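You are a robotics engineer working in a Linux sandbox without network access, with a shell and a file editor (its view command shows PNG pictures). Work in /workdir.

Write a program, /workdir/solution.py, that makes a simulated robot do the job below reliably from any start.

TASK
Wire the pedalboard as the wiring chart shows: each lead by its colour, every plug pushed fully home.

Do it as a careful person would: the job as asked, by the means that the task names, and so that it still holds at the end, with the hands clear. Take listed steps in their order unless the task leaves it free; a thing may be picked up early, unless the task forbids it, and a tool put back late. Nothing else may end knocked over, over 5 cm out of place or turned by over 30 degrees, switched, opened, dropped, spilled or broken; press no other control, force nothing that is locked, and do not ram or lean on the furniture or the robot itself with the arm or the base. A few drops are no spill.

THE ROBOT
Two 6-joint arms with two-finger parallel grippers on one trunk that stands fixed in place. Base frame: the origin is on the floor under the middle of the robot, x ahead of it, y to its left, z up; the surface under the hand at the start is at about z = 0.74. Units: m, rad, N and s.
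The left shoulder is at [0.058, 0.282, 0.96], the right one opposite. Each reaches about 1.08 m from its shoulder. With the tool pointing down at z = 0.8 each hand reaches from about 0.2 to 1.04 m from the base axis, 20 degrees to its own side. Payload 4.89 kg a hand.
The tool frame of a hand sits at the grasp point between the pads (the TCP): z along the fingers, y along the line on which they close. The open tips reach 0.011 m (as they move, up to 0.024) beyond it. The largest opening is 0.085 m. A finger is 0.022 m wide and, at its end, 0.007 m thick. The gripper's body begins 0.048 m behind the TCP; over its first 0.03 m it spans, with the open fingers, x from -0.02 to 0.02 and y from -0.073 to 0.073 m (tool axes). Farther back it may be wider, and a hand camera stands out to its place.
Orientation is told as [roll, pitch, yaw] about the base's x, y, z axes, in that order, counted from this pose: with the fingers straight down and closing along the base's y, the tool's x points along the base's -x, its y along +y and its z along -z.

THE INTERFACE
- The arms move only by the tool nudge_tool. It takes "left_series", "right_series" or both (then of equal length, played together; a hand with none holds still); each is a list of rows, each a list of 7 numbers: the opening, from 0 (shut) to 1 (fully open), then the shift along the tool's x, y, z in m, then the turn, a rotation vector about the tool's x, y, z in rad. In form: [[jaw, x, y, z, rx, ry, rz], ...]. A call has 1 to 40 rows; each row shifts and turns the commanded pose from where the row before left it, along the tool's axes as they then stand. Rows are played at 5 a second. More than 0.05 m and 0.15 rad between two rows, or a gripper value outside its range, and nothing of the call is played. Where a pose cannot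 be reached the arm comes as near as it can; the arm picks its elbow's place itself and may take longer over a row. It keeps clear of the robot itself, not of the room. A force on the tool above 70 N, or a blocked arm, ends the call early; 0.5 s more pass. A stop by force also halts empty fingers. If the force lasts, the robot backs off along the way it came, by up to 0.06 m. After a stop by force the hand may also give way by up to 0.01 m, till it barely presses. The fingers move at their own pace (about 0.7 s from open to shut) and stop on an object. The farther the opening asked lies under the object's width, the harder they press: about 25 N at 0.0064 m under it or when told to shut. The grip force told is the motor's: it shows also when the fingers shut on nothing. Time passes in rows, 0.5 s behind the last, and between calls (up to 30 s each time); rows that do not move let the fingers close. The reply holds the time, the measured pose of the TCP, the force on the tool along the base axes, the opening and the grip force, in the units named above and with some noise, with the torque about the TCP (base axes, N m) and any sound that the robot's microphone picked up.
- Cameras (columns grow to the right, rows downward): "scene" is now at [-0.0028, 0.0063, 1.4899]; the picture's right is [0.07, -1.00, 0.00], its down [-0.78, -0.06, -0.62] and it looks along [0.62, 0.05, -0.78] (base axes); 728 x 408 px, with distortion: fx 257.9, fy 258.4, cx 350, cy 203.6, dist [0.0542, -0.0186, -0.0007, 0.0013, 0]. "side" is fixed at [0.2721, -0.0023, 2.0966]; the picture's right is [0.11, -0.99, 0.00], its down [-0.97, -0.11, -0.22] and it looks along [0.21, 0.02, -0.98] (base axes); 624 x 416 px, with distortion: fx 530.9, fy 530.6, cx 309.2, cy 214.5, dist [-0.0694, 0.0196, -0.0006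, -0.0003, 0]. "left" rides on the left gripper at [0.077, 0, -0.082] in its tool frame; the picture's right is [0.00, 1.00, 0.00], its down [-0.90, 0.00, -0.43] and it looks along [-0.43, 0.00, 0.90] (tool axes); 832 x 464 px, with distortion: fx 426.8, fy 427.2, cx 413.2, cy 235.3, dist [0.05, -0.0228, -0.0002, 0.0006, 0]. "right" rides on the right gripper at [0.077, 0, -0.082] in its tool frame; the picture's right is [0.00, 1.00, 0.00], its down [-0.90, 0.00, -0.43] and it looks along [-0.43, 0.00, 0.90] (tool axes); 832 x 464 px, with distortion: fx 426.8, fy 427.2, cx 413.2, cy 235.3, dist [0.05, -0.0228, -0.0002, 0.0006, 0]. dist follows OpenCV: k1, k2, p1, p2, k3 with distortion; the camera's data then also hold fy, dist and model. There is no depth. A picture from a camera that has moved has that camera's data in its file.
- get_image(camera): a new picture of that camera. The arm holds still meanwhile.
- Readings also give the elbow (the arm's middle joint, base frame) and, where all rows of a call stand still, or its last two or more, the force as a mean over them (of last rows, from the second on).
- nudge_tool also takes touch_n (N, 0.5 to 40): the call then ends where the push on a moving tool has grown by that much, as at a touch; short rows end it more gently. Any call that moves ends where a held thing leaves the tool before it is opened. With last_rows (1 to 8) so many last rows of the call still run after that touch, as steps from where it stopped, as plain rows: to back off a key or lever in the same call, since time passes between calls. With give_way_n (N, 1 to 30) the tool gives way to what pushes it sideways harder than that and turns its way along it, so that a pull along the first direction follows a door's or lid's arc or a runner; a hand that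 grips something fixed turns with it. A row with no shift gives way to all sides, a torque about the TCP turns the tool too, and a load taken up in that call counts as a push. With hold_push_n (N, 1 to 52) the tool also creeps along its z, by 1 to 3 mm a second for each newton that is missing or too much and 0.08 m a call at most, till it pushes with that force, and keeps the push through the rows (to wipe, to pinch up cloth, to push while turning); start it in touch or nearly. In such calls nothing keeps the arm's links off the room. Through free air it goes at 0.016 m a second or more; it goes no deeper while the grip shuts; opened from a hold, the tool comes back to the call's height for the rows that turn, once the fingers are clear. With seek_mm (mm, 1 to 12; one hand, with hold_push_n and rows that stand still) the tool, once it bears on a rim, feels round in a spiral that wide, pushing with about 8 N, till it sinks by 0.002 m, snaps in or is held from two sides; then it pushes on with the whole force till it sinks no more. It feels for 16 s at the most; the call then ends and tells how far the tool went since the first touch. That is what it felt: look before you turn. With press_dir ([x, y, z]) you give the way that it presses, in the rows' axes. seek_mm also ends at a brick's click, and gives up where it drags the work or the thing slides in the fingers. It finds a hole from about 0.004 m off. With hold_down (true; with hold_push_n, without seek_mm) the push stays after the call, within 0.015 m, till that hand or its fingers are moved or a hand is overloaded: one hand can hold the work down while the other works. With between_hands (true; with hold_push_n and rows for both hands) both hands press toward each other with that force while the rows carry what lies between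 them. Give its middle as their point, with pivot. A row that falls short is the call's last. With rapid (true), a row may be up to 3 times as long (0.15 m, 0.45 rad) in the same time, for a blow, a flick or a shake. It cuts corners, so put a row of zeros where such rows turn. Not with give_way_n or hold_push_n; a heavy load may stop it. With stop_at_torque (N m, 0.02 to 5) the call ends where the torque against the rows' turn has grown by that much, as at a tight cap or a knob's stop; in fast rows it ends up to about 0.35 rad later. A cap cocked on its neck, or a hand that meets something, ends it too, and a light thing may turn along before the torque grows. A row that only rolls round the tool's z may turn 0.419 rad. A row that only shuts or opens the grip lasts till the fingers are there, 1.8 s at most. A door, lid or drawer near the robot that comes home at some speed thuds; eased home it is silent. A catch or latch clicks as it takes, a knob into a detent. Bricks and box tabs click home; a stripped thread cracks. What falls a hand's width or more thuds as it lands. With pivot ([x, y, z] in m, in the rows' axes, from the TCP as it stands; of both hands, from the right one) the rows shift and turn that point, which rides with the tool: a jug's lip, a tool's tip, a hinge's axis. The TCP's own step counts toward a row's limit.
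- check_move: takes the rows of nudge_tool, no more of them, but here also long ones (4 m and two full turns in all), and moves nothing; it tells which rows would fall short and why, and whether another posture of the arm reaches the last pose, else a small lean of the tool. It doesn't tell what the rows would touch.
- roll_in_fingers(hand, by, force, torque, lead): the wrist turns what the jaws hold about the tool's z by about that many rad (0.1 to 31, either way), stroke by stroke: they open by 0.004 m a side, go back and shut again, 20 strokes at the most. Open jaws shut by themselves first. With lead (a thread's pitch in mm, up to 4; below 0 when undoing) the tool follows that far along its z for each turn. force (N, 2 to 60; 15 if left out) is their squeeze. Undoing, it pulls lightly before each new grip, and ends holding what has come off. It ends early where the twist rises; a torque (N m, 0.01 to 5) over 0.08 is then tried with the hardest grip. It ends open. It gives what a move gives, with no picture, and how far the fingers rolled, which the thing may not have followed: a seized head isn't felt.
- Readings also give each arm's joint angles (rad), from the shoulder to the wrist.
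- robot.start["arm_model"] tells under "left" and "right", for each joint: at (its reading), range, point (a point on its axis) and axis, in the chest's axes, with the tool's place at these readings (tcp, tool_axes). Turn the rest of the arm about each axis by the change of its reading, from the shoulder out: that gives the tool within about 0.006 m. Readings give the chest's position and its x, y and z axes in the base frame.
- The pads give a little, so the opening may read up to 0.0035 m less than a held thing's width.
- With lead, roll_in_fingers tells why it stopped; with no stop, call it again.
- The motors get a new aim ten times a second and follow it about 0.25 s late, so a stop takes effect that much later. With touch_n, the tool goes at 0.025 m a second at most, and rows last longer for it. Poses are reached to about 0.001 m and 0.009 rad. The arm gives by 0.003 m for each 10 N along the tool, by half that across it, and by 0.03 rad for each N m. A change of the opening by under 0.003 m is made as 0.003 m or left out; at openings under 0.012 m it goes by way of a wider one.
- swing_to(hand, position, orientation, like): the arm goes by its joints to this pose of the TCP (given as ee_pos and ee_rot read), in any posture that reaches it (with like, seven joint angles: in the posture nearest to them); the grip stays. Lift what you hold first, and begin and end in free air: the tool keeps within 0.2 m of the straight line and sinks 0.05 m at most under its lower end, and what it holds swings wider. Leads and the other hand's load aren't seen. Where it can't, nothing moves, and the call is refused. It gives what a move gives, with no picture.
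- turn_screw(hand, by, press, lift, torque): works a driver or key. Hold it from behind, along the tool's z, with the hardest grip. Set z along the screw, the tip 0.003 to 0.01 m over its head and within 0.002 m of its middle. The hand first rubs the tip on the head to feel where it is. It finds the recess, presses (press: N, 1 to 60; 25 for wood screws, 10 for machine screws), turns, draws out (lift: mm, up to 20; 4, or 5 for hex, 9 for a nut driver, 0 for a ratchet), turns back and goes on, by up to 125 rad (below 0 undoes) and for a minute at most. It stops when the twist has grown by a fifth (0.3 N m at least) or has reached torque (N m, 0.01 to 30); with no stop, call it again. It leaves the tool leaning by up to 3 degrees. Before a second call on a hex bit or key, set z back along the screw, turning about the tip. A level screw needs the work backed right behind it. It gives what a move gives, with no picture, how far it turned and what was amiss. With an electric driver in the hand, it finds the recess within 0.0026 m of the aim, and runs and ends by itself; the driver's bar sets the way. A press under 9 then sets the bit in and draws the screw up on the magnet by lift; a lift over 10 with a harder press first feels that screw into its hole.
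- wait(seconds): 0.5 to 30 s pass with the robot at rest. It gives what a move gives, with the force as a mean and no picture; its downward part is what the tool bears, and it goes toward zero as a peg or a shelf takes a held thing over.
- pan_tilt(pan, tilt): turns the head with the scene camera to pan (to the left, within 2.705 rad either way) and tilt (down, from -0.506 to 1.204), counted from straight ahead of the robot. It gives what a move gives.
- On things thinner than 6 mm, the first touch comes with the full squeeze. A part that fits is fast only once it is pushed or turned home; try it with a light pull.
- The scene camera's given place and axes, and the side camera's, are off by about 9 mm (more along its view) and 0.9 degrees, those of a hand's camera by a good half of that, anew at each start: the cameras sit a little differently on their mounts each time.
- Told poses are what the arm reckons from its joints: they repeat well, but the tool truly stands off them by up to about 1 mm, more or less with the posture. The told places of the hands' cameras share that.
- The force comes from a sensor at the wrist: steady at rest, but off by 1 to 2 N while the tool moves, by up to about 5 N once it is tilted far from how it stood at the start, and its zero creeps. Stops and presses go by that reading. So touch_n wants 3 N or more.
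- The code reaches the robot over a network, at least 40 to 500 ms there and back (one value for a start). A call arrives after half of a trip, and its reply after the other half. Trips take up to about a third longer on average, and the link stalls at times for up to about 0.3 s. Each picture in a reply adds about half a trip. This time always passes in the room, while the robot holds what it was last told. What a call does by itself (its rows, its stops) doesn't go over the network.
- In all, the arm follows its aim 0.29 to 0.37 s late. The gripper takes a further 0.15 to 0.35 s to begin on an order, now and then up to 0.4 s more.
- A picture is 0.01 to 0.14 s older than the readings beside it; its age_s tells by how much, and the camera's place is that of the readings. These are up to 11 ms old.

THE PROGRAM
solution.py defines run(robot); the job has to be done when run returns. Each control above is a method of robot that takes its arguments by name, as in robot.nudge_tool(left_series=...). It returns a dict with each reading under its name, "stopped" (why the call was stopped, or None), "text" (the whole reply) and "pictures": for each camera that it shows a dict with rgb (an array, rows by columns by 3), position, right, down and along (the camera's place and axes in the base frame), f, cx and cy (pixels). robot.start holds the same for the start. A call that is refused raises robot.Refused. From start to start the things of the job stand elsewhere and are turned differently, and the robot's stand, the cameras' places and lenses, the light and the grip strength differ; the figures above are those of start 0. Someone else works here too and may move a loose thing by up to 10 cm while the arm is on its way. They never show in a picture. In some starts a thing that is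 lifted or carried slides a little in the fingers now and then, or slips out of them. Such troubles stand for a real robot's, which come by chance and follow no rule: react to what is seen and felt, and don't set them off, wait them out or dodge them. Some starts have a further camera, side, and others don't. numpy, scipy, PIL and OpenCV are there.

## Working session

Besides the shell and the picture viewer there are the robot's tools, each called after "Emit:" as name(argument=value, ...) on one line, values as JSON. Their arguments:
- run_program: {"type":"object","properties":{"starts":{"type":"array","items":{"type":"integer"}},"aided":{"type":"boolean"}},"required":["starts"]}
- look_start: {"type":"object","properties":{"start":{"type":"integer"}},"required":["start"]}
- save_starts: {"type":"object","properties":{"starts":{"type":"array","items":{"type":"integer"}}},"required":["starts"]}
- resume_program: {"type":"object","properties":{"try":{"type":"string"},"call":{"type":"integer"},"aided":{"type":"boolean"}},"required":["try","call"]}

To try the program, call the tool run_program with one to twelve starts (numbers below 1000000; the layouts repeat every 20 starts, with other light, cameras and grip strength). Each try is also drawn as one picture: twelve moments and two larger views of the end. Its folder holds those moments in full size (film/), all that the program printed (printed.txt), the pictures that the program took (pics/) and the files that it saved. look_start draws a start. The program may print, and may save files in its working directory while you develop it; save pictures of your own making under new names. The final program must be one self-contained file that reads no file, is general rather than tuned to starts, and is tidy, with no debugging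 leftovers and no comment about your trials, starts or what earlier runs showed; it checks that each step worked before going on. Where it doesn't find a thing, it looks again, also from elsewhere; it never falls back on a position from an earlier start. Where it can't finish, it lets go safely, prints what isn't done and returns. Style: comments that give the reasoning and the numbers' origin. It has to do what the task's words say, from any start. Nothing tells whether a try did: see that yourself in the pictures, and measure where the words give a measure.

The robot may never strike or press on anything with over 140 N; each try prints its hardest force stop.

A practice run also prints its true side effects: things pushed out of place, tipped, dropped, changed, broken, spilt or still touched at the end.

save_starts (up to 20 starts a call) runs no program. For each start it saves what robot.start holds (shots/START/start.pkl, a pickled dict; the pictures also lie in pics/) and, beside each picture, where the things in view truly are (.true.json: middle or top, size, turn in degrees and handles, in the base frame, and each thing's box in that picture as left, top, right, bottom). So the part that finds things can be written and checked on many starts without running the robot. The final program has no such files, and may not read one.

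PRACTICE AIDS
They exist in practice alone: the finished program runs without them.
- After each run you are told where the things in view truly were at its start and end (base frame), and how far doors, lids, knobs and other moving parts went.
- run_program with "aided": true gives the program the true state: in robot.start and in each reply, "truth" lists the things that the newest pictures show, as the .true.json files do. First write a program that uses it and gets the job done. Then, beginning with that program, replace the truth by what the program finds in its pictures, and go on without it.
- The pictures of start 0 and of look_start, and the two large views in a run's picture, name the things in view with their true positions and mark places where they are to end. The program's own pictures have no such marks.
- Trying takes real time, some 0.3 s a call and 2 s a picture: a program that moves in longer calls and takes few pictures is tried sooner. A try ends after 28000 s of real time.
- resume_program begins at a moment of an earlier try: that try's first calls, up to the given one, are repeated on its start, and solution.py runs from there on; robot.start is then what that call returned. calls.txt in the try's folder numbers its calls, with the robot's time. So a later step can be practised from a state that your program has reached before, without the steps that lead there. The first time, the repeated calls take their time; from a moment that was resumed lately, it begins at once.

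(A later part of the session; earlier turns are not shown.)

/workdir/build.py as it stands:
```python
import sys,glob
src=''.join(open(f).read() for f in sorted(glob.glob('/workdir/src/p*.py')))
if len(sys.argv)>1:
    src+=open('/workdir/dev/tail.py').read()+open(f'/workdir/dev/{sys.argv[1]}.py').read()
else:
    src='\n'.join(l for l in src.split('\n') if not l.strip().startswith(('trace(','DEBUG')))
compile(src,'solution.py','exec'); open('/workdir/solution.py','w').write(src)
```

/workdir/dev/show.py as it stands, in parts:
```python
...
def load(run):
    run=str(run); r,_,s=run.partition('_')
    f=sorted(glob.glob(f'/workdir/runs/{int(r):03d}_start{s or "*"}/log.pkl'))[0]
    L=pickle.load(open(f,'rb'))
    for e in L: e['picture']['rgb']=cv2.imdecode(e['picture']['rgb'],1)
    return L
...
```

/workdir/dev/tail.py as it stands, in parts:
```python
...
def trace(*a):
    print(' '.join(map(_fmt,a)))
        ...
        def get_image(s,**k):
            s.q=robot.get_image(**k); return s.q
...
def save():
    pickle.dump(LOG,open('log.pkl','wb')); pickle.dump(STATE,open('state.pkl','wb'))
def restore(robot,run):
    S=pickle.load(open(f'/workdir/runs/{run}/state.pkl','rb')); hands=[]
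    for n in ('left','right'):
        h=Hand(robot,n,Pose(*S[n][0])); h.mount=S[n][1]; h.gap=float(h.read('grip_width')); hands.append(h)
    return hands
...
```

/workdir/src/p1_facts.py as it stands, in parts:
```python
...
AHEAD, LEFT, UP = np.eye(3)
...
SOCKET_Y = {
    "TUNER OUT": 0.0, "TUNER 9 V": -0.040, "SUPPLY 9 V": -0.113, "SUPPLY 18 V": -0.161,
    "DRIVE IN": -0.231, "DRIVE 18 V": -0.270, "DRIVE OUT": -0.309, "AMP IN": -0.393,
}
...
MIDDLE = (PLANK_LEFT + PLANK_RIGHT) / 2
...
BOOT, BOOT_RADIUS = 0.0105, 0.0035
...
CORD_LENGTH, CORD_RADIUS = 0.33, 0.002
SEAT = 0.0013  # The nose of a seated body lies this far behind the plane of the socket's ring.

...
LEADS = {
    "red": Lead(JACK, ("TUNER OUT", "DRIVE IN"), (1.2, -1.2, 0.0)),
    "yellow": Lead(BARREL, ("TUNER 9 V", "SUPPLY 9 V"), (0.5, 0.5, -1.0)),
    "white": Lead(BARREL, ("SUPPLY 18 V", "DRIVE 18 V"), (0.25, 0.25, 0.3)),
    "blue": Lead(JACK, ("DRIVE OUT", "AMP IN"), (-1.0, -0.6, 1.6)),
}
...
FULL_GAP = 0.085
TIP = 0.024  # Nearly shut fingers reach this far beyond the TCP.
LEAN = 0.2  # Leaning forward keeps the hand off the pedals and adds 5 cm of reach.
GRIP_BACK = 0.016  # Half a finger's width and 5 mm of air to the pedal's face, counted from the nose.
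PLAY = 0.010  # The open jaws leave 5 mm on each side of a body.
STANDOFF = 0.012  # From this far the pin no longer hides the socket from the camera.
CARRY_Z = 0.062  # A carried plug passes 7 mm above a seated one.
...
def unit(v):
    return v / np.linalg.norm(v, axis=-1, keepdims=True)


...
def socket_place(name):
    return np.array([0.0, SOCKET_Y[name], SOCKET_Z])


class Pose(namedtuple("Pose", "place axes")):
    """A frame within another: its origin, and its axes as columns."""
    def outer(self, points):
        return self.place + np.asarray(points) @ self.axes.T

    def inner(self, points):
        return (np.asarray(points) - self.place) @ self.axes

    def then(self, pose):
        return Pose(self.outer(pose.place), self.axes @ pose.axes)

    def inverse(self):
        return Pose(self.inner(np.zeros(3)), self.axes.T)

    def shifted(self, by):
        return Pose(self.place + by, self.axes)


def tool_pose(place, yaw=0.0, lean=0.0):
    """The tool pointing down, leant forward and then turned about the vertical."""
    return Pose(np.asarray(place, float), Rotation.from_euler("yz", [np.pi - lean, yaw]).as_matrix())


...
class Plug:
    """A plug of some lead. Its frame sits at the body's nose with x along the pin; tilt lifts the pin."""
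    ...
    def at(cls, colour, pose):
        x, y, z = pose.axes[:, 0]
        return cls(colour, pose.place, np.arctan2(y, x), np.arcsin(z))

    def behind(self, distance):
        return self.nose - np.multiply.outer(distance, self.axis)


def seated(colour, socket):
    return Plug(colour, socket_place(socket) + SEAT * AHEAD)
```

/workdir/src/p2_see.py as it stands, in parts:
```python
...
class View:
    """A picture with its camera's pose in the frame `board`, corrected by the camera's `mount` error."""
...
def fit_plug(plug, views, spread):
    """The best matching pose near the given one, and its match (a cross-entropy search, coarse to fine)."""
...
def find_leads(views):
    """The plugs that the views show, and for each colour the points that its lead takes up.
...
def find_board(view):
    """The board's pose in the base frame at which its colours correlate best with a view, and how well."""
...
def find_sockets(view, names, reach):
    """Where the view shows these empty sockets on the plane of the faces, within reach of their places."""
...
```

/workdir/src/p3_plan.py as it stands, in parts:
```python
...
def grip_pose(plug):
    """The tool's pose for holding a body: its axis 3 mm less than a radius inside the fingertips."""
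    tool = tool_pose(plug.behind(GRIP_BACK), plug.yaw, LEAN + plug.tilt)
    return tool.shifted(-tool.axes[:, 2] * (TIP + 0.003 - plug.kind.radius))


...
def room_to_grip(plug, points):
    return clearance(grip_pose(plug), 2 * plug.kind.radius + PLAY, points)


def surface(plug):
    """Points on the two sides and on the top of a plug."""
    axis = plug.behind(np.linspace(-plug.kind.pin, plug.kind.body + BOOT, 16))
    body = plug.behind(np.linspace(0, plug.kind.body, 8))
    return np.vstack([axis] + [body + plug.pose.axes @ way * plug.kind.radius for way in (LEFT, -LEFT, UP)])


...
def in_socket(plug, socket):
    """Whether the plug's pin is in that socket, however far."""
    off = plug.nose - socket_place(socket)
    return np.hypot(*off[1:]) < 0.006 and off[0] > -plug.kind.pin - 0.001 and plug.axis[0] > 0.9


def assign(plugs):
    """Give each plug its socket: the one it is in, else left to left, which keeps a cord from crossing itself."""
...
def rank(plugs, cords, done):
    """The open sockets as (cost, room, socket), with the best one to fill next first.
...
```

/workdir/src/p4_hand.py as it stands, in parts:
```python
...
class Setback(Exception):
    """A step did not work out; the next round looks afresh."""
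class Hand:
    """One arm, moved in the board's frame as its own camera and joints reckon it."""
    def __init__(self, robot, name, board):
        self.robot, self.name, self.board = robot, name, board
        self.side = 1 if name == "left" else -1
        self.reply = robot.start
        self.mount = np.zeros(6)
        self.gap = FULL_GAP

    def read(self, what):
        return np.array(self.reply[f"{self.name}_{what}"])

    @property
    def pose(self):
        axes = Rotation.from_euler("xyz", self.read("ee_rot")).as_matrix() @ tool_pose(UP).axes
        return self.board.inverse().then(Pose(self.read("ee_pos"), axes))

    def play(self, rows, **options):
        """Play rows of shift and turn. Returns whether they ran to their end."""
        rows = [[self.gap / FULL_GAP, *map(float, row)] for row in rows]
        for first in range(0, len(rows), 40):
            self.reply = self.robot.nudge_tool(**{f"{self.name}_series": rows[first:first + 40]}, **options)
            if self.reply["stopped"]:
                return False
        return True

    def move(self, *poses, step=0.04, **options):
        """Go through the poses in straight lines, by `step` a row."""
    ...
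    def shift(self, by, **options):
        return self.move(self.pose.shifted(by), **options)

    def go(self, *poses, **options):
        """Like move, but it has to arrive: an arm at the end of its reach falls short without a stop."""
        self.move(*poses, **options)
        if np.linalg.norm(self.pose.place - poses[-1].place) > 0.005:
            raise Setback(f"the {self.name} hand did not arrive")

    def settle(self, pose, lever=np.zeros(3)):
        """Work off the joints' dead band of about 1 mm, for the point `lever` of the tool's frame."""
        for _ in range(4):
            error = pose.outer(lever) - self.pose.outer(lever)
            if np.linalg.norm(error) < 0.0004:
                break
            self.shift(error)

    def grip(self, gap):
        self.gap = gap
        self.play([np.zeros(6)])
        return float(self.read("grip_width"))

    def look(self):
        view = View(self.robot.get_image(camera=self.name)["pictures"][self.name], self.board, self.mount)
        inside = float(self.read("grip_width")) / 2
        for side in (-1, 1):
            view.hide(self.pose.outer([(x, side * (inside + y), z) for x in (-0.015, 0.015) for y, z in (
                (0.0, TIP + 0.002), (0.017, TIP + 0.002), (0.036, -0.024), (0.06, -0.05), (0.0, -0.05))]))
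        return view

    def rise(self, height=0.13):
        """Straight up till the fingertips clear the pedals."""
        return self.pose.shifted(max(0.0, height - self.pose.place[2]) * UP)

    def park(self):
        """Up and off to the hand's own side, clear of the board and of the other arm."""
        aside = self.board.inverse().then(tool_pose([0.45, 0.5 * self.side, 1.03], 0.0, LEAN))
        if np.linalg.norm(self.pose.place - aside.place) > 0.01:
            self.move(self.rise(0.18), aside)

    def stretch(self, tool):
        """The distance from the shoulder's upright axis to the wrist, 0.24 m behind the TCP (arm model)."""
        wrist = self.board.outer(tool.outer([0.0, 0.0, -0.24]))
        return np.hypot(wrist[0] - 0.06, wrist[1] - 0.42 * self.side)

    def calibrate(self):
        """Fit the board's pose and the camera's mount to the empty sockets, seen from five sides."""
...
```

Emit:
run_program(starts=[0], aided=true)

```text
start 0: the program ran to its end; ended at 313 s after 201 calls; force stops 0; side effects: none; picture: runs/008_start0/film.png
truly, at the start (base frame, m): yellow lead middle [0.537, 0.137, 0.743]; yellow plug middle [0.645, 0.197, 0.746], turned -90.0 degrees; yellow plug middle [0.642, 0.077, 0.746], turned -91.0 degrees; red lead middle [0.49, 0.078, 0.744]; red plug middle [0.609, 0.139, 0.747], turned -84.0 degrees; red plug middle [0.606, 0.021, 0.747], turned -91.0 degrees; white lead middle [0.448, 0.072, 0.745]; white plug middle [0.567, 0.099, 0.746], turned -106.0 degrees; white plug middle [0.533, -0.02, 0.746], turned -111.0 degrees; blue lead middle [0.503, -0.178, 0.743]; blue plug middle [0.61, -0.102, 0.747], turned -82.0 degrees; blue plug middle [0.626, -0.221, 0.747], turned -82.0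 degrees
truly, at the end (base frame, m): yellow lead middle [0.564, 0.144, 0.761]; yellow plug middle [0.67, 0.18, 0.781], turned -90.0 degrees; yellow plug middle [0.67, 0.107, 0.781], turned -90.0 degrees; red lead middle [0.537, 0.145, 0.752]; red plug middle [0.676, 0.22, 0.781], turned -90.0 degrees; red plug middle [0.608, 0.02, 0.747], turned -115.0 degrees; white lead middle [0.452, 0.076, 0.744]; white plug middle [0.572, 0.1, 0.746], turned -111.0 degrees; white plug middle [0.533, -0.019, 0.746], turned -111.0 degrees; blue lead middle [0.503, -0.178, 0.743]; blue plug middle [0.61, -0.102, 0.747], turned -82.0 degrees; blue plug middle [0.626, -0.221, 0.747], turned -82.0 degrees; wiring chart middle [0.907, 0.005, 0.885], turned -90.0 degrees; flannel middle [0.618, -0.702, 0.764], its own corners [[0.657, -0.702, 0.741], [0.612, -0.792, 0.741], [0.588, -0.735, 0.741], [0.606, -0.557, 0.741]], 23% lying open
-0.4] p-0.190 
[-22.8  -0.1   0.3] F[ 0.2 -1.3 -0.2] p-0.190 
[-19.9  -0.2   0.4] F[-1.5 -2.1 -0.2] p-0.190 
[-18.2  -0.2   0.4] F[-4.3 -1.9  0.7] p-0.189 
[-14.7  -0.1   0.6] F[-2.  -2.3 -0.3] p-0.189 
[-12.4  -0.1   0.5] F[-3.6 -2.1  0.3] p-0.189 
[-11.1  -0.2   0.4] F[-8.3 -1.8  1.6] p-0.185 
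[-10.6  -0.2   0.4] F[-10.9  -1.4   3.3] p-0.185 
[-10.2  -0.2   0.5] F[-12.6  -1.4   3.6] p-0.185 
[-9.7 -0.2  0.4] F[-15.   -1.4   4.3] p-0.183 
[-5.8 -0.5  0.5] F[-8.5 -1.2  1.9] p-0.187 
[-5.1 -0.3  0.4] F[-9.  -0.9  0. ] p-0.185 
[-4.3 -0.2  0.5] F[-8.6 -1.2  0.4] p-0.185 
[-3.5 -0.3  0.2] F[-8.7 -0.5  2. ] p-0.187 
[-2.5 -0.2  0.5] F[-8.5 -0.9  0.5] p-0.185 
[-1.  -0.2  0.3] F[-8.3 -1.   2.7] p-0.187 ['heard: snap']
[-0.6 -0.2  0.3] F[-8.1 -0.8  1.2] p-0.185 
[0.3 0.1 0.3] F[-8.5 -1.2  1.2] p-0.183 
[0.4 0.1 0.3] F[-13.1  -0.6   3.9] p-0.183 
[0.4 0.1 0.4] F[-15.6  -0.9   4.6] p-0.181 
[0.4 0.1 0.3] F[-18.6  -0.7   5.4] p-0.178 
[0.6 0.1 0.2] F[-21.6  -0.9   5.6] p-0.175 
[0.6 0.1 0.1] F[-24.5  -0.8   3.9] p-0.171 
[ 0.5  0.1 -0.1] [-6.7 -0.9  2.4]
[(29.0, 21, 'SUPPLY 9 V'), (29.4, 38, 'DRIVE 18 V'), (29.8, 51, 'DRIVE OUT'), (29.8, 48, 'AMP IN')]
inspect l@258 y[ -26.  -143.9    6.1] y2.3 t0.6 0.9228
pick l@266 True [0.8 0.1 0.3] 0.0121
sight l@268 y[ -21.5 -113.2   39.8] y0.3 t0.2 0.7842 [-0.2 -0.7 -0.2] [-0.1  0.2] [-0.1 -0.  -0.1]
[-10.8   0.2  -0.3] F[-0.4 -0.6 -0.2] p-0.201 
[-9.8  0.4 -0.3] F[ 0.1 -0.5  0.1] p-0.201 
[-8.8  0.7 -0.4] F[ 0.3 -0.1  0.6] p-0.201 
[-8.2  0.3 -0.1] F[-1.2 -1.6  0.8] p-0.199 
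[-7.6 -0.  -0.3] F[-2.1 -1.   0.8] p-0.199 
[-6.7 -0.1 -0.2] F[-3.9 -0.8  1.2] p-0.198 
[-5.9  0.  -0.2] F[-3.8 -0.5  1.1] p-0.195 
[-5.8 -0.  -0.1] F[-6.5 -0.3  2.1] p-0.193 
[-4.8  0.1 -0.1] F[-7.1 -0.7  1.6] p-0.192 
[-4.5  0.1 -0.2] F[-9.1 -0.3  1.9] p-0.190 
[-4.1 -0.  -0.1] F[-11.1  -0.2   2.1] p-0.188 
[-3.8 -0.  -0.1] F[-12.3   0.    2.5] p-0.187 
[-3.4 -0.  -0.2] F[-14.2  -0.1   3.1] p-0.185 
[-3.2 -0.  -0.2] F[-14.9   0.1   3. ] p-0.185 
[ 0.4 -0.  -0.3] F[-8.7 -1.   1.9] p-0.190 ['heard: snap']
[ 0.7 -0.  -0.3] F[-10.2  -1.1   2.2] p-0.189 
[ 0.8 -0.  -0.3] F[-12.2  -0.9   2.7] p-0.189 
[ 0.9 -0.  -0.3] F[-14.6  -1.    3.3] p-0.187 
[ 1.3 -0.  -0.4] F[-16.3  -1.    3.1] p-0.183 
[ 2.3  0.  -0.9] F[-19.3  -0.3   3.6] p-0.181 
[ 2.5 -0.  -0.9] F[-21.1   0.2   3.8] p-0.180 
[ 2.8 -0.2 -1. ] F[-23.1   0.    3.9] p-0.176 
[ 3.5 -0.1 -1.2] F[-23.3  -0.1   2.4] p-0.174 
[ 3.9 -0.1 -1.2] F[-25.2   0.1   2.8] p-0.173 
[ 3.9 -0.1 -1.2] [-9.  -0.5  1.7]
```

```bash
cd /workdir; head -60 runs/008_start0/printed.txt | cut -c1-200
```

```text
calibrated l@20 0.8564 True [682.8 219.6 739.2] 1.697 [-2.   0.9 -7.3  0.3  5.3 -3.5]
calibrated r@38 0.8564 True [681.2 220.2 740. ] 1.19 [-1.2  4.4 -2.8 -1.6  1.9  2.1]
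[(28.8, 29, 'TUNER 9 V'), (28.8, 29, 'DRIVE IN'), (30.0, 55, 'DRIVE OUT'), (30.2, 12, 'DRIVE 18 V')]
inspect l@66 y[-24.2 -23.2   6.4] y0.0 t0.3 0.8987
pick l@75 False [ 0.7 -0.6  0.7] 0.0121
sight l@78 y[-22.6 -40.8  41. ] y-0.5 t-0.1 0.7403 [-0.2 -1.  -0.2] [-0.1 -0.1] [ 0.  -0.4 -0. ]
[-11.6   0.5   0.3] F[ 0.8 -1.1 -1. ] p-0.197 
[-10.3   0.8   0.2] F[ 0.6 -0.4 -1.1] p-0.197 
[-9.4  0.7  0.1] F[ 0.4 -0.1 -1. ] p-0.197 
[-8.7  0.1  0.2] F[-1.2 -1.5 -1.2] p-0.195 
[-7.8  0.2  0.3] F[-2.1 -1.  -1. ] p-0.195 
[-6.9  0.2  0.3] F[-3.8 -1.1 -0.3] p-0.194 
[-6.5  0.2  0.3] F[-4.2 -1.   0. ] p-0.194 
[-6.4 -0.1  0.5] F[-5.3 -1.   0.2] p-0.192 
[-6.  -0.1  0.4] F[-7.4 -1.4  0.7] p-0.190 
[-5.   0.1  0.1] F[-7.9 -1.6  1.4] p-0.190 
[-4.5  0.1  0.1] F[-9.8 -1.4  1.3] p-0.189 
[-4.1 -0.   0.1] F[-10.9  -1.3   1.6] p-0.187 
[-3.7 -0.   0. ] F[-13.3  -0.8   2. ] p-0.185 
[-3.4 -0.1  0. ] F[-14.9  -1.    1.8] p-0.183 
[ 0.1 -0.   0.1] F[-8.4 -2.1  0.4] p-0.188 ['heard: snap']
[ 0.5 -0.  -0.1] F[-11.1  -1.4   1.4] p-0.188 
[ 0.5 -0.  -0.1] F[-13.3  -1.4   2. ] p-0.187 
[ 0.9 -0.  -0.4] F[-14.4  -1.5   1.6] p-0.185 
[ 1.5  0.1 -0.5] F[-16.8  -1.2   2.8] p-0.181 
[ 1.8  0.1 -0.6] F[-17.   -1.5   2.9] p-0.181 
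[ 2.3  0.  -0.8] F[-18.5  -1.3   1.8] p-0.178 
[ 3.4  0.1 -1.1] F[-19.4  -1.8   1.8] p-0.176 
[ 3.8  0.2 -1.2] F[-19.7  -1.5   2.1] p-0.176 
[ 4.  -0.  -1.1] F[-23.2  -1.2   2.8] p-0.175 
[ 4.1 -0.  -1.2] F[-26.5  -0.7   3.4] p-0.171 
[ 4.1 -0.1 -1.2] [-8.7 -1.7 -0.7]
[(28.7, 11, 'TUNER OUT'), (28.7, 29, 'DRIVE IN'), (29.1, 52, 'DRIVE OUT'), (29.1, 52, 'AMP IN')]
inspect l@161 r[-66.  -80.    7.7] y3.3 t-0.3 0.8974
pick l@171 False [ 0.   0.2 -0.2] 0.0136
sight l@174 r[-42.   -0.9  41.2] y-0.3 t0.4 0.7658 [-0.1 -0.9 -0.1] [-0.2  0.3] [ 0.  -0.2 -0. ]
[-30.9   0.2  -0.2] F[ 0.  -0.8 -0.2] p-0.192 
[-29.6   0.1   0.1] F[ 0.  -0.3 -0.1] p-0.192 
[-28.8   0.3  -0.3] F[ 0.1 -0.3  0.1] p-0.192 
[-27.8   0.3   0.9] F[ 0.4 -0.5 -0.1] p-0.192 
[-26.7   0.    0.4] F[-0.6 -0.8 -0.3] p-0.190 
[-25.9   0.    0.4] F[-0.3 -0.6 -0.4] p-0.190 
[-22.8  -0.1   0.3] F[ 0.2 -1.3 -0.2] p-0.190 
[-19.9  -0.2   0.4] F[-1.5 -2.1 -0.2] p-0.190 
[-18.2  -0.2   0.4] F[-4.3 -1.9  0.7] p-0.189 
[-14.7  -0.1   0.6] F[-2.  -2.3 -0.3] p-0.189 
[-12.4  -0.1   0.5] F[-3.6 -2.1  0.3] p-0.189 
[-11.1  -0.2   0.4] F[-8.3 -1.8  1.6] p-0.185 
[-10.6  -0.2   0.4] F[-10.9  -1.4   3.3] p-0.185 
[-10.2  -0.2   0.5] F[-12.6  -1.4   3.6] p-0.185 
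[-9.7 -0.2  0.4] F[-15.   -1.4   4.3] p-0.183 
[-5.8 -0.5  0.5] F[-8.5 -1.2  1.9] p-0.187 
[-5.1 -0.3  0.4] F[-9.  -0.9  0. ] p-0.185 
[-4.3 -0.2  0.5] F[-8.6 -1.2  0.4] p-0.185 
[-3.5 -0.3  0.2] F[-8.7 -0.5  2. ] p-0.187 
[-2.5 -0.2  0.5] F[-8.5 -0.9  0.5] p-0.185 
[-1.  -0.2  0.3] F[-8.3 -1.   2.7] p-0.187 ['heard: snap']
[-0.6 -0.2  0.3] F[-8.1 -0.8  1.2] p-0.185 
[0.3 0.1 0.3] F[-8.5 -1.2  1.2] p-0.183 
[0.4 0.1 0.3] F[-13.1  -0.6   3.9] p-0.183 
```

```bash
cd /workdir; cat > dev/x2.py <<'E'
def run(robot):
    h,o=restore(robot,'008_start0')
    p=seated('yellow','SUPPLY 9 V'); p=Plug('yellow',p.nose-0.0008*AHEAD)
    for lean,deep,back in ((0.2,0.003,0.018),(0.2,0.0045,0.018),(0.2,0.008,0.018),(0.0,0.003,0.018),(0.0,0.005,0.018),(0.0,0.012,0.018),(0.1,0.004,0.018),(0.2,0.004,0.024),(0.2,0.008,0.038)):
        t=tool_pose(p.behind(back),0,lean); t=t.shifted(-t.axes[:,2]*(TIP-deep))
        h.gap=0.02
        h.move(t.shifted(0.04*UP),t); h.settle(t); w=h.grip(0); f=h.read('finger_force'); p0=h.pose.outer([0,0,TIP-deep])
        out=[]
        for i in range(7):
            h.play([np.r_[0.0008*AHEAD@h.pose.axes,0,0,0]]*2+[np.zeros(6)]*2)
            out.append('%.1f:%.0f'%((h.pose.outer([0,0,TIP-deep])-p0)[0]*1000,-h.read('wrist_force')[0]))
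            if h.read('wrist_force')[0]<-32: break
        print(lean,deep,back,w,f,' '.join(out))
        h.shift(h.read('wrist_force')[0]/3200*AHEAD)
        h.grip(0.02); h.shift(0.04*UP)
E
python3 build.py x2
```

```text
(no output)
```

Emit:
resume_program(try="008_start0", call=201)

```text
start 0: the program ran to its end; ended at 516 s after 138 calls; force stops 0; side effects: none; picture: runs/009_start0/film.png
truly, at the start (base frame, m): yellow lead middle [0.537, 0.137, 0.743]; yellow plug middle [0.645, 0.197, 0.746], turned -90.0 degrees; yellow plug middle [0.642, 0.077, 0.746], turned -91.0 degrees; red lead middle [0.49, 0.078, 0.744]; red plug middle [0.609, 0.139, 0.747], turned -84.0 degrees; red plug middle [0.606, 0.021, 0.747], turned -91.0 degrees; white lead middle [0.448, 0.072, 0.745]; white plug middle [0.567, 0.099, 0.746], turned -106.0 degrees; white plug middle [0.533, -0.02, 0.746], turned -111.0 degrees; blue lead middle [0.503, -0.178, 0.743]; blue plug middle [0.61, -0.102, 0.747], turned -82.0 degrees; blue plug middle [0.626, -0.221, 0.747], turned -82.0 degrees
truly, at the end (base frame, m): yellow lead middle [0.564, 0.144, 0.76]; yellow plug middle [0.67, 0.18, 0.781], turned -90.0 degrees; yellow plug middle [0.669, 0.107, 0.78], turned -90.0 degrees; red lead middle [0.539, 0.154, 0.752]; red plug middle [0.676, 0.22, 0.781], turned -90.0 degrees; red plug middle [0.608, 0.02, 0.747], turned -123.0 degrees; white lead middle [0.452, 0.076, 0.744]; white plug middle [0.572, 0.1, 0.746], turned -111.0 degrees; white plug middle [0.533, -0.019, 0.746], turned -111.0 degrees; blue lead middle [0.503, -0.178, 0.743]; blue plug middle [0.61, -0.102, 0.747], turned -82.0 degrees; blue plug middle [0.626, -0.221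, 0.747], turned -82.0 degrees; wiring chart middle [0.907, 0.005, 0.885], turned -90.0 degrees; flannel middle [0.618, -0.702, 0.764], its own corners [[0.657, -0.702, 0.741], [0.612, -0.792, 0.741], [0.588, -0.735, 0.741], [0.606, -0.557, 0.741]], 23% lying open
0.2 0.003 0.018 0.0121 24.6 0.0:6 0.3:12 0.3:15 0.8:19 1.8:19 3.1:20 3.5:22
0.2 0.0045 0.018 0.0121 24.6 0.0:6 0.1:9 0.2:15 0.2:18 0.8:22 1.6:23 2.6:24
0.2 0.008 0.018 0.0121 25.0 0.1:3 0.0:9 0.1:15 0.1:18 0.5:22 1.4:23 3.2:22
0.0 0.003 0.018 0.0121 24.9 -0.0:6 0.0:9 0.1:14 0.1:17 0.2:22 2.0:22 2.9:23
0.0 0.005 0.018 0.0121 24.8 -0.0:7 0.1:9 0.0:15 0.1:18 0.8:22 2.0:23 2.9:25
0.0 0.012 0.018 0.0116 25.1 -0.0:3 0.1:9 0.1:15 0.2:18 0.4:23 1.4:23 2.5:24
0.1 0.004 0.018 0.0121 25.1 -0.1:6 0.0:8 0.2:15 0.2:18 0.8:22 1.9:23 2.9:23
0.2 0.004 0.024 0.0121 24.6 0.0:6 0.1:9 0.2:15 0.4:21 1.5:21 2.7:21 4.3:22
0.2 0.008 0.038 0.0077 25.0 0.0:7 0.0:10 0.0:15 -0.2:20 -0.2:24 -0.1:30 -0.0:33
```

```bash
cd /workdir; python3 - <<'E'
s=open('src/p1_facts.py').read()
s=s.replace("LEAN = 0.2  # Leaning forward keeps the hand off the pedals and adds 5 cm of reach.","LEAN = 0.15  # Leaning forward adds 36 mm of reach; more would take the pads' front off a lying plug.\nSTIFFNESS = 3200  # N/m of the arm along a plug.")
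s=s.replace("SEAT = 0.0013 ","SEAT = 0.0006 ")
open('src/p1_facts.py','w').write(s)

s=open('src/p3_plan.py').read()
s=s.replace('''    """The tool's pose for holding a body: its axis 3 mm less than a radius inside the fingertips."""''','''    """The tool's pose for holding a body, such that the fingertips would just clear the bench under it."""''')
s=s.replace("(TIP + 0.003 - plug.kind.radius)","(TIP + 0.002 - plug.kind.radius)")
s+='''

def clear_spot(plug, plugs, cords):
    """A place near a plug to lay it down, with room for the fingers and within the reach of its cord."""
    others = [other for other in plugs.values() if other is not plug]
    points = np.vstack([surface(other) for other in others] + [cords[c] for c in cords if c != plug.colour])
    mates = [other.tail for other in others if other.colour == plug.colour]

    def cost(spot):
        pull = sum(max(0.0, np.linalg.norm(spot.tail - tail) - 0.22) for tail in mates)
        return 0.05 * np.linalg.norm(spot.nose - plug.nose) + pull - min(room_to_grip(spot, points), 0.015)

    return min((Plug(plug.colour, [x, plug.nose[1] + y, plug.kind.radius])
                for x in np.arange(-0.15, -0.05, 0.015) for y in np.arange(-0.09, 0.091, 0.01)), key=cost)
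'''
open('src/p3_plan.py','w').write(s)

s=open('src/p4_hand.py').read()
s=s.replace('''        self.gap = FULL_GAP

    def read''','''        self.gap = FULL_GAP
        self.snapped = False

    def read''')
s=s.replace('''            if self.reply["stopped"]:
                return False''','''            self.snapped |= "snap" in self.reply["text"]
            if self.reply["stopped"]:
                return False''')
s=s.replace('''    def play(self''','''    @property
    def push(self):
        """The force with which the tool presses toward the pedals."""
        return -float(self.read("wrist_force") @ self.board.axes[:, 0])

    def play(self''')
open('src/p4_hand.py','w').write(s)
E
cat > src/p5_job.py <<'E'


# ---------------------------------------------------------------- one plug

def inspect(hand, plug):
    """Measure a plug from two places above it, and end over it with the jaws ready."""
    tool = grip_pose(plug)
    above = tool.shifted(-0.095 * tool.axes[:, 2])
    aside = above.shifted(0.07 * hand.side * tool.axes[:, 1] + 0.01 * UP)
    hand.gap = 2 * plug.kind.radius + PLAY
    views = []
    for pose in (aside, above):
        hand.go(pose)
        views.append(hand.look())
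    found, match = fit_plug(plug, views, (0.003, 0.003, 0.003, 0.06, 0.06))
    trace(" inspect", hand, found, match)
    if match < 0.55:
        raise Setback("the plug is no longer where it was seen")
    return found


def lower(hand, tool):
    """Feel down to a pose along the fingers. Meeting the bench on the last 2 mm is as good as arriving."""
    down = tool.axes[:, 2]
    if not (hand.move(tool.shifted(-0.07 * down)) and hand.move(tool.shifted(-0.006 * down), touch_n=5)
            and hand.move(tool.shifted(0.001 * down), step=0.002, touch_n=4)):
        if hand.pose.place[2] > tool.place[2] + 0.002:
            raise Setback("something is under the fingers")
        hand.shift(0.001 * UP)


def pick(hand, plug):
    """Grip the plug's body. Returns the plug's pose in the tool's frame."""
    lower(hand, grip_pose(plug))
    width = hand.grip(0.0)
    trace(" pick", hand, (hand.pose.place - grip_pose(plug).place) * 1000, width, hand.read("finger_force"))
    if abs(width - 2 * plug.kind.radius) > 0.001:
        raise Setback("the fingers did not close on the body alone")
    # Closing has centred the plug between the pads and turned it parallel to them.
    nose, axis = hand.pose.inner(plug.nose) * [1, 0, 1], unit(plug.axis @ hand.pose.axes * [1, 0, 1])
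    return Pose(nose, np.stack([axis, LEFT, np.cross(axis, LEFT)], axis=1))


def holding(held, nose):
    """The tool's pose that has the held plug point into the board, with its nose at a place."""
    return Pose(nose, np.eye(3)).then(held.inverse())


def carry(hand, held, kind, nose):
    """Take the held plug to a place: back from the pedals' faces first, then over the seated plugs."""
    goal = holding(held, nose)
    start, over = hand.pose, goal.shifted((CARRY_Z - nose[2]) * UP)
    back = start.shifted(0.004 * UP + min(0.0, -(GRIP_BACK + kind.pin + STANDOFF) - start.place[0]) * AHEAD)
    hand.go(back, back.shifted((over.place[2] - back.place[2]) * UP), over, goal, step=0.02)


def sight(hand, held, colour, socket):
    """One picture shows the held plug and its socket. Returns the plug's pose in the tool, and the socket's place."""
    view = hand.look()
    expected = Plug.at(colour, hand.pose.then(held))
    plug, match = fit_plug(expected, [view], (0.002, 0.001, 0.002, 0.02, 0.05))
    mouth = socket_place(socket)
    ray = unit(find_sockets(view, [socket], 0.003).get(socket, mouth) - view.camera.place)
    mouth = view.camera.place + ray * ((mouth - view.camera.place) @ ray)
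    trace(" sight", hand, match, (plug.middle - expected.middle) * 1000, np.degrees([plug.yaw - expected.yaw, plug.tilt - expected.tilt]), (mouth - socket_place(socket)) * 1000)
    if hand.read("grip_width") < plug.kind.radius:
        raise Setback("the plug has slipped out")
    if match < 0.3 or np.linalg.norm(plug.middle - expected.middle) > 0.003 or plug.axis @ expected.axis < np.cos(0.09):
        raise Setback("the plug has moved in the fingers")
    return hand.pose.inverse().then(plug.pose), mouth


def enter(hand, held, colour, socket):
    """Put the pin into the socket. Returns the plug's pose in the tool, and the force reading without load.

    The mouth forgives about 1.2 mm. A pin that meets the rim is drawn back and tried next to it, first
    higher and lower, which the camera judges least well; rubbing it round would turn it in the fingers.
    """
    pin = LEADS[colour].kind.pin
    for aside, higher in ((0, 0), (0, 1), (0, -1), (1, 0), (-1, 0), (0, 2), (0, -2)):
        held, mouth = sight(hand, held, colour, socket)
        ready = holding(held, mouth + [-pin - 0.003, 0.0014 * aside, 0.0014 * higher])
        hand.move(ready, step=0.005)
        hand.settle(ready, held.outer(pin * AHEAD))
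        idle = hand.push
        trace("  ready", (hand.pose.outer(held.outer(pin * AHEAD)) - mouth) * 1000)
        hand.shift((pin + 0.003) * AHEAD, step=0.0015, touch_n=7)
        trace("  entered", (hand.pose.outer(held.place + pin * held.axes[:, 0]) - mouth) * 1000, hand.read("wrist_force"), idle)
        if hand.pose.outer(held.place)[0] + pin > 0.003:  # A barrel meets 7 N only 4 to 5 mm in.
            return held, idle
        hand.move(holding(held, mouth - (pin + STANDOFF) * AHEAD), step=0.005)
    raise Setback("the pin did not find its socket")


def shove(hand, travel, force, idle):
    """Push on until the arm, having gone that far, would press with that force; then take the load off."""
    hand.shift((travel + (force - (hand.push - idle)) / STIFFNESS) * AHEAD, step=0.002)
    trace("  shoved", hand.pose.place * 1000, hand.read("wrist_force"), hand.snapped)
    hand.shift(-max(0.0, hand.push - idle - 2) / STIFFNESS * AHEAD, step=0.002)


def let_go(hand, gap):
    hand.grip(gap)
    hand.shift(-0.035 * hand.pose.axes[:, 2], step=0.012)
    hand.move(hand.rise())


def plug_in(hand, plug, socket, spot):
    """Take a loose plug to its socket and push it in. Returns whether it snapped home.

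    The contacts resist with up to 15 N before they snap, and the pads hold about 22 N: hence 19 N.
    """
    kind = plug.kind
    held = pick(hand, plug)
    try:
        carry(hand, held, kind, socket_place(socket) - (kind.pin + STANDOFF) * AHEAD)
        hand.snapped = False
        held, idle = enter(hand, held, plug.colour, socket)
    except Setback:
        if hand.grip(0.0) > kind.radius / 2:
            carry(hand, held, kind, spot.nose + 0.03 * UP)
            hand.shift(-0.033 * UP, step=0.003, touch_n=4)
        raise
    shove(hand, SEAT - hand.pose.outer(held.place)[0], 19, idle)
    let_go(hand, 2 * kind.radius + 0.008)
    return hand.snapped


def press_home(hand, plug):
    """Push a plug that is in its socket from behind: closed on the boot, the fingers bear on the body's end."""
    tool = tool_pose(plug.behind(plug.kind.body + 0.014), 0.0, LEAN)
    hand.gap = 2 * BOOT_RADIUS + PLAY
    lower(hand, tool.shifted(-(TIP - 0.008) * tool.axes[:, 2]))
    width = hand.grip(0.0)
    trace(" press", hand, width)
    if not CORD_RADIUS < width < 2 * BOOT_RADIUS + 0.002:
        raise Setback("the fingers did not close on the boot")
    shove(hand, SEAT - plug.nose[0] + 0.002, 26, hand.push)
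    let_go(hand, 2 * BOOT_RADIUS + 0.008)


# ---------------------------------------------------------------- the whole job

def get_ready(robot):
    """Find the board and calibrate both hands on it."""
    board, _ = find_board(View(robot.start["pictures"]["scene"]))
    hands = [Hand(robot, name, board) for name in ("left", "right")]
    for hand in hands:
        hand.park()
    board, score = find_board(View(robot.get_image(camera="scene")["pictures"]["scene"]))
    for hand in hands:
        hand.board = board
        ok = hand.calibrate()
        trace("calibrated", hand, score, ok, hand.board.place * 1000, hand.board.axes[1, 0] * 1000, hand.mount * 1000)
        board = hand.board
        hand.park()
    return hands


def survey(hands):
    """All plugs and cords, from two places a hand; while a plug is missing, from further places."""
    views = []
    for places in (((0.12, 0.23, 0.28), (0.21, 0.13, 0.28)), ((0.16, 0.34, 0.30), (0.28, 0.20, 0.33))):
        for back, aside, height in places:
            for hand in hands:
                hand.gap = 0.0
                hand.move(hand.rise(), tool_pose([-back, MIDDLE + aside * hand.side, height], 0.0, -0.2))
                views.append(hand.look())
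        plugs, cords = find_leads(views)
        if len(plugs) == len(SOCKET_Y):
            break
    return assign(plugs), cords


def standing_out(hands, plugs):
    """The sockets whose plugs, measured from close by, stand out from the face."""
    out = set()
    for hand, other, sockets in ((*hands, list(SOCKET_Y)[:4]), (*hands[::-1], list(SOCKET_Y)[4:])):
        other.park()
        middle = np.mean([SOCKET_Y[socket] for socket in sockets])
        views = []
        for aside in (0.04, -0.04):
            hand.move(tool_pose([-0.02, middle + aside * hand.side, 0.17], 0.0, LEAN))
            views.append(hand.look())
        for socket in sockets:
            plug, match = fit_plug(plugs[socket], views, (0.002, 0.002, 0.002, 0.03, 0.03))
            trace(" check", socket, plug, match)
            if match < 0.5 or plug.nose[0] < SEAT - 0.0012:
                out.add(socket)
    return out


def work(hands):
    """Wire the board round by round. Returns the sockets that are left undone."""
    done, setbacks = set(), dict.fromkeys(SOCKET_Y, 0)
    for _ in range(30):
        plugs, cords = survey(hands)
        done = {s for s in done if s in plugs and in_socket(plugs[s], s) and plugs[s].nose[0] > SEAT - 0.003}
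        if len(done) == len(SOCKET_Y):
            done -= standing_out(hands, plugs)
            if len(done) == len(SOCKET_Y):
                break
        options = rank(plugs, cords, done)
        trace("round", len(plugs), sorted(done), [(round(float(c), 1), round(r * 1000), s) for c, r, s in options[:3]])
        if not options:
            break
        _, room, socket = min(options, key=lambda option: option[0] + 3 * setbacks[option[2]])
        plug = plugs[socket]
        hand, other = sorted(hands, key=lambda h: max(h.stretch(grip_pose(p)) for p in (plug, seated(plug.colour, socket))))
        trace(socket, hand, plug, round(room * 1000))
        other.park()
        try:
            spot = clear_spot(plug, plugs, cords)
            plug = inspect(hand, plug)
            if in_socket(plug, socket):
                press_home(hand, plug)
                done.add(socket)
            elif plug_in(hand, plug, socket, spot):
                done.add(socket)
        except Setback as setback:
            print(f"{socket}: {setback}")
            setbacks[socket] += 1
            let_go(hand, 2 * plug.kind.radius + PLAY)
    return [socket for socket in SOCKET_Y if socket not in done]


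def run(robot):
    hands = get_ready(robot)
    undone = work(hands)
    for hand in hands:
        hand.park()
    print("Not done: " + ", ".join(undone) if undone else "All eight plugs are home.")
E
cat > dev/full.py <<'E'
import io,contextlib
_run=run
def run(robot):
    buf=io.StringIO()
    try:
        with contextlib.redirect_stdout(buf): _run(robot)
    finally:
        save(); open('trace.txt','w').write(buf.getvalue())
        print(' | '.join(l for l in buf.getvalue().split('\n') if ': ' in l or l.startswith(('All',' press')))[:600])
E
python3 build.py full
```

```text
(no output)
```

Emit:
run_program(starts=[0,4,8,18], aided=true)

```text
start 0: the program ran to its end; ended at 1573 s after 977 calls; force stops 0; side effects: none; picture: runs/010_start0/film.png
truly, at the start (base frame, m): yellow lead middle [0.537, 0.137, 0.743]; yellow plug middle [0.645, 0.197, 0.746], turned -90.0 degrees; yellow plug middle [0.642, 0.077, 0.746], turned -91.0 degrees; red lead middle [0.49, 0.078, 0.744]; red plug middle [0.609, 0.139, 0.747], turned -84.0 degrees; red plug middle [0.606, 0.021, 0.747], turned -91.0 degrees; white lead middle [0.448, 0.072, 0.745]; white plug middle [0.567, 0.099, 0.746], turned -106.0 degrees; white plug middle [0.533, -0.02, 0.746], turned -111.0 degrees; blue lead middle [0.503, -0.178, 0.743]; blue plug middle [0.61, -0.102, 0.747], turned -82.0 degrees; blue plug middle [0.626, -0.221, 0.747], turned -82.0 degrees
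truly, at the end (base frame, m): yellow lead middle [0.58, 0.092, 0.761]; yellow plug middle [0.67, 0.18, 0.78], turned -89.0 degrees; yellow plug middle [0.667, 0.066, 0.751], turned -53.0 degrees; red lead middle [0.575, 0.1, 0.765]; red plug middle [0.676, 0.22, 0.781], turned -90.0 degrees; red plug middle [0.676, -0.011, 0.781], turned -90.0 degrees; white lead middle [0.581, 0.015, 0.762]; white plug middle [0.67, -0.05, 0.781], turned -90.0 degrees; white plug middle [0.669, 0.059, 0.78], turned -91.0 degrees; blue lead middle [0.561, -0.13, 0.76]; blue plug middle [0.676, -0.089, 0.781], turned -90.0 degrees; blue plug middle [0.676, -0.173, 0.781], turned -90.0 degrees; flannel middle [0.618, -0.702, 0.764], its own corners [[0.657, -0.702, 0.741], [0.612, -0.792, 0.741], [0.588, -0.735, 0.741], [0.606, -0.557, 0.741]], 23% lying open
 press r@180 0.0071 |  press l@409 0.0071 | DRIVE IN: the plug is no longer where it was seen |  press l@556 0.0071 |  press r@604 0.0068 | DRIVE 18 V: the plug has slipped out |  press r@782 0.0071 | SUPPLY 9 V: something is under the fingers |  press r@868 0.0071 |  press r@915 0.0068 |  press r@962 0.0068 |  press r@1084 0.0068 |  press l@1131 0.0071 | SUPPLY 9 V: the plug is no longer where it was seen | DRIVE IN: the left hand did not arrive |  press r@1333 0.0068 |  press r@1381 0.0071 |  press l@1429 0.0071 | DRIVE IN: the plug is no longer where it was seen |  press r@1512 0.0071 |  pr

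start 4: the program ran to its end; ended at 1515 s after 996 calls; force stops 0; side effects: none; picture: runs/010_start4/film.png
truly, at the start (base frame, m): yellow lead middle [0.652, -0.006, 0.744]; yellow plug middle [0.719, 0.09, 0.746], turned -69.0 degrees; yellow plug middle [0.78, -0.016, 0.746], turned -65.0 degrees; red lead middle [0.641, -0.013, 0.743]; red plug middle [0.759, 0.05, 0.747], turned -87.0 degrees; red plug middle [0.757, -0.07, 0.747], turned -88.0 degrees; white lead middle [0.611, -0.141, 0.743]; white plug middle [0.729, -0.108, 0.746], turned -103.0 degrees; white plug middle [0.701, -0.225, 0.746], turned -103.0 degrees; blue lead middle [0.669, -0.35, 0.743]; blue plug middle [0.78, -0.28, 0.747], turned -85.0 degrees; blue plug middle [0.79, -0.399, 0.747], turned -85.0 degrees
truly, at the end (base frame, m): yellow lead middle [0.715, 0.043, 0.759]; yellow plug middle [0.819, 0.08, 0.78], turned -88.0 degrees; yellow plug middle [0.82, 0.007, 0.781], turned -90.0 degrees; red lead middle [0.725, 0.005, 0.762]; red plug middle [0.826, 0.12, 0.781], turned -89.0 degrees; red plug middle [0.826, -0.111, 0.781], turned -90.0 degrees; white lead middle [0.715, -0.093, 0.76]; white plug middle [0.82, -0.041, 0.781], turned -90.0 degrees; white plug middle [0.82, -0.149, 0.78], turned -91.0 degrees; blue lead middle [0.711, -0.231, 0.76]; blue plug middle [0.826, -0.189, 0.781], turned -90.0 degrees; blue plug middle [0.826, -0.273, 0.781], turned -90.0 degrees
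TUNER OUT: the plug is no longer where it was seen |  press r@468 0.0072 |  press l@647 0.0072 | DRIVE OUT: the right hand did not arrive |  press l@794 0.0072 |  press l@839 0.0072 |  press r@885 0.0067 |  press l@933 0.0072 |  press l@978 0.0072 |  press r@1027 0.0072 | DRIVE OUT: the right hand did not arrive | TUNER OUT: the plug is no longer where it was seen |  press r@1217 0.0072 | TUNER OUT: the plug is no longer where it was seen |  press r@1299 0.0072 | TUNER OUT: the plug is no longer where it was seen | TUNER OUT: the plug is no longer where it was seen |  press l@1411 0.0067 |  pr

start 8: the program ran to its end; ended at 1635 s after 969 calls; force stops 0; side effects: none; picture: runs/010_start8/film.png
truly, at the start (base frame, m): yellow lead middle [0.639, 0.133, 0.743]; yellow plug middle [0.694, 0.242, 0.746], turned -56.0 degrees; yellow plug middle [0.761, 0.142, 0.746], turned -56.0 degrees; red lead middle [0.642, -0.152, 0.743]; red plug middle [0.743, -0.067, 0.747], turned -78.0 degrees; red plug middle [0.769, -0.185, 0.747], turned -78.0 degrees; white lead middle [0.68, -0.205, 0.744]; white plug middle [0.776, -0.129, 0.746], turned -81.0 degrees; white plug middle [0.795, -0.248, 0.746], turned -82.0 degrees; blue lead middle [0.553, -0.266, 0.74]; blue plug middle [0.652, -0.181, 0.747], turned -77.0 degrees; blue plug middle [0.68, -0.296, 0.747], turned -76.0 degrees
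truly, at the end (base frame, m): yellow lead middle [0.744, -0.006, 0.766]; yellow plug middle [0.82, 0.08, 0.781], turned -89.0 degrees; yellow plug middle [0.82, 0.007, 0.781], turned -90.0 degrees; red lead middle [0.678, -0.121, 0.753]; red plug middle [0.745, -0.069, 0.747], turned -87.0 degrees; red plug middle [0.826, -0.111, 0.781], turned -90.0 degrees; white lead middle [0.715, -0.099, 0.762]; white plug middle [0.82, -0.041, 0.781], turned -90.0 degrees; white plug middle [0.82, -0.15, 0.781], turned -90.0 degrees; blue lead middle [0.677, -0.249, 0.753]; blue plug middle [0.667, -0.337, 0.747], turned -148.0 degrees; blue plug middle [0.826, -0.189, 0.781], turned -90.0 degrees
TUNER OUT: something is under the fingers | DRIVE OUT: the plug has moved in the fingers | TUNER OUT: something is under the fingers | TUNER OUT: something is under the fingers | TUNER OUT: something is under the fingers | TUNER OUT: something is under the fingers | DRIVE OUT: the plug is no longer where it was seen |  press r@883 0.0071 | DRIVE OUT: the right hand did not arrive |  press r@1055 0.0071 | TUNER OUT: something is under the fingers | TUNER 9 V: something is under the fingers |  press l@1191 0.0071 |  press r@1240 0.0071 | DRIVE OUT: the right hand did not arrive | AMP IN: the plu

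start 18: the program ran to its end; ended at 1471 s after 971 calls; force stops 17, the hardest at 76 N; side effects: pb white lead a on the floor; pb white lead b on the floor; picture: runs/010_start18/film.png
truly, at the start (base frame, m): yellow lead middle [0.523, 0.235, 0.743]; yellow plug middle [0.633, 0.29, 0.746], turned -93.0 degrees; yellow plug middle [0.627, 0.17, 0.746], turned -93.0 degrees; red lead middle [0.485, 0.061, 0.744]; red plug middle [0.613, 0.088, 0.747], turned -105.0 degrees; red plug middle [0.582, -0.028, 0.747], turned -107.0 degrees; white lead middle [0.558, 0.002, 0.743]; white plug middle [0.674, 0.041, 0.746], turned -100.0 degrees; white plug middle [0.652, -0.077, 0.746], turned -101.0 degrees; blue lead middle [0.571, -0.261, 0.743]; blue plug middle [0.651, -0.157, 0.747], turned -65.0 degrees; blue plug middle [0.702, -0.265, 0.747], turned -65.0 degrees
truly, at the end (base frame, m): yellow lead middle [0.615, 0.197, 0.76]; yellow plug middle [0.72, 0.23, 0.781], turned -91.0 degrees; yellow plug middle [0.72, 0.157, 0.781], turned -91.0 degrees; red lead middle [0.613, 0.147, 0.766]; red plug middle [0.726, 0.039, 0.781], turned 90.0 degrees; red plug middle [0.704, 0.268, 0.778], turned 94.0 degrees; white lead middle [0.326, 0.378, 0.015]; white plug middle [0.462, 0.37, 0.007], turned -102.0 degrees; white plug middle [0.205, 0.343, 0.006], turned -95.0 degrees; blue lead middle [0.622, -0.082, 0.763]; blue plug middle [0.726, -0.123, 0.781], turned -91.0 degrees; blue plug middle [0.726, -0.039, 0.781], turned -90.0 degrees; flannel middle [0.668, -0.652, 0.764], its own corners [[0.707, -0.652, 0.741], [0.662, -0.742, 0.741], [0.638, -0.685, 0.741], [0.656, -0.507, 0.741]], 23% lying open
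 press r@341 0.0071 |  press l@616 0.0071 |  press l@661 0.0071 |  press l@706 0.0075 |  press r@754 0.0071 |  press l@797 0.0071 |  press l@842 0.0071 |  press r@886 0.0071 | DRIVE OUT: the plug is no longer where it was seen |  press l@964 0.0071 |  press l@1010 0.0071 |  press l@1054 0.0071 |  press l@1099 0.0068 |  press l@1146 0.0071 |  press l@1190 0.0068 |  press l@1236 0.0071 |  press l@1280 0.0071 |  press l@1325 0.0071 |  press l@1369 0.0071 |  press l@1414 0.0068 |  press l@1460 0.0071 | Not done: SUPPLY 18 V, DRIVE 18 V, DRIVE OUT
```

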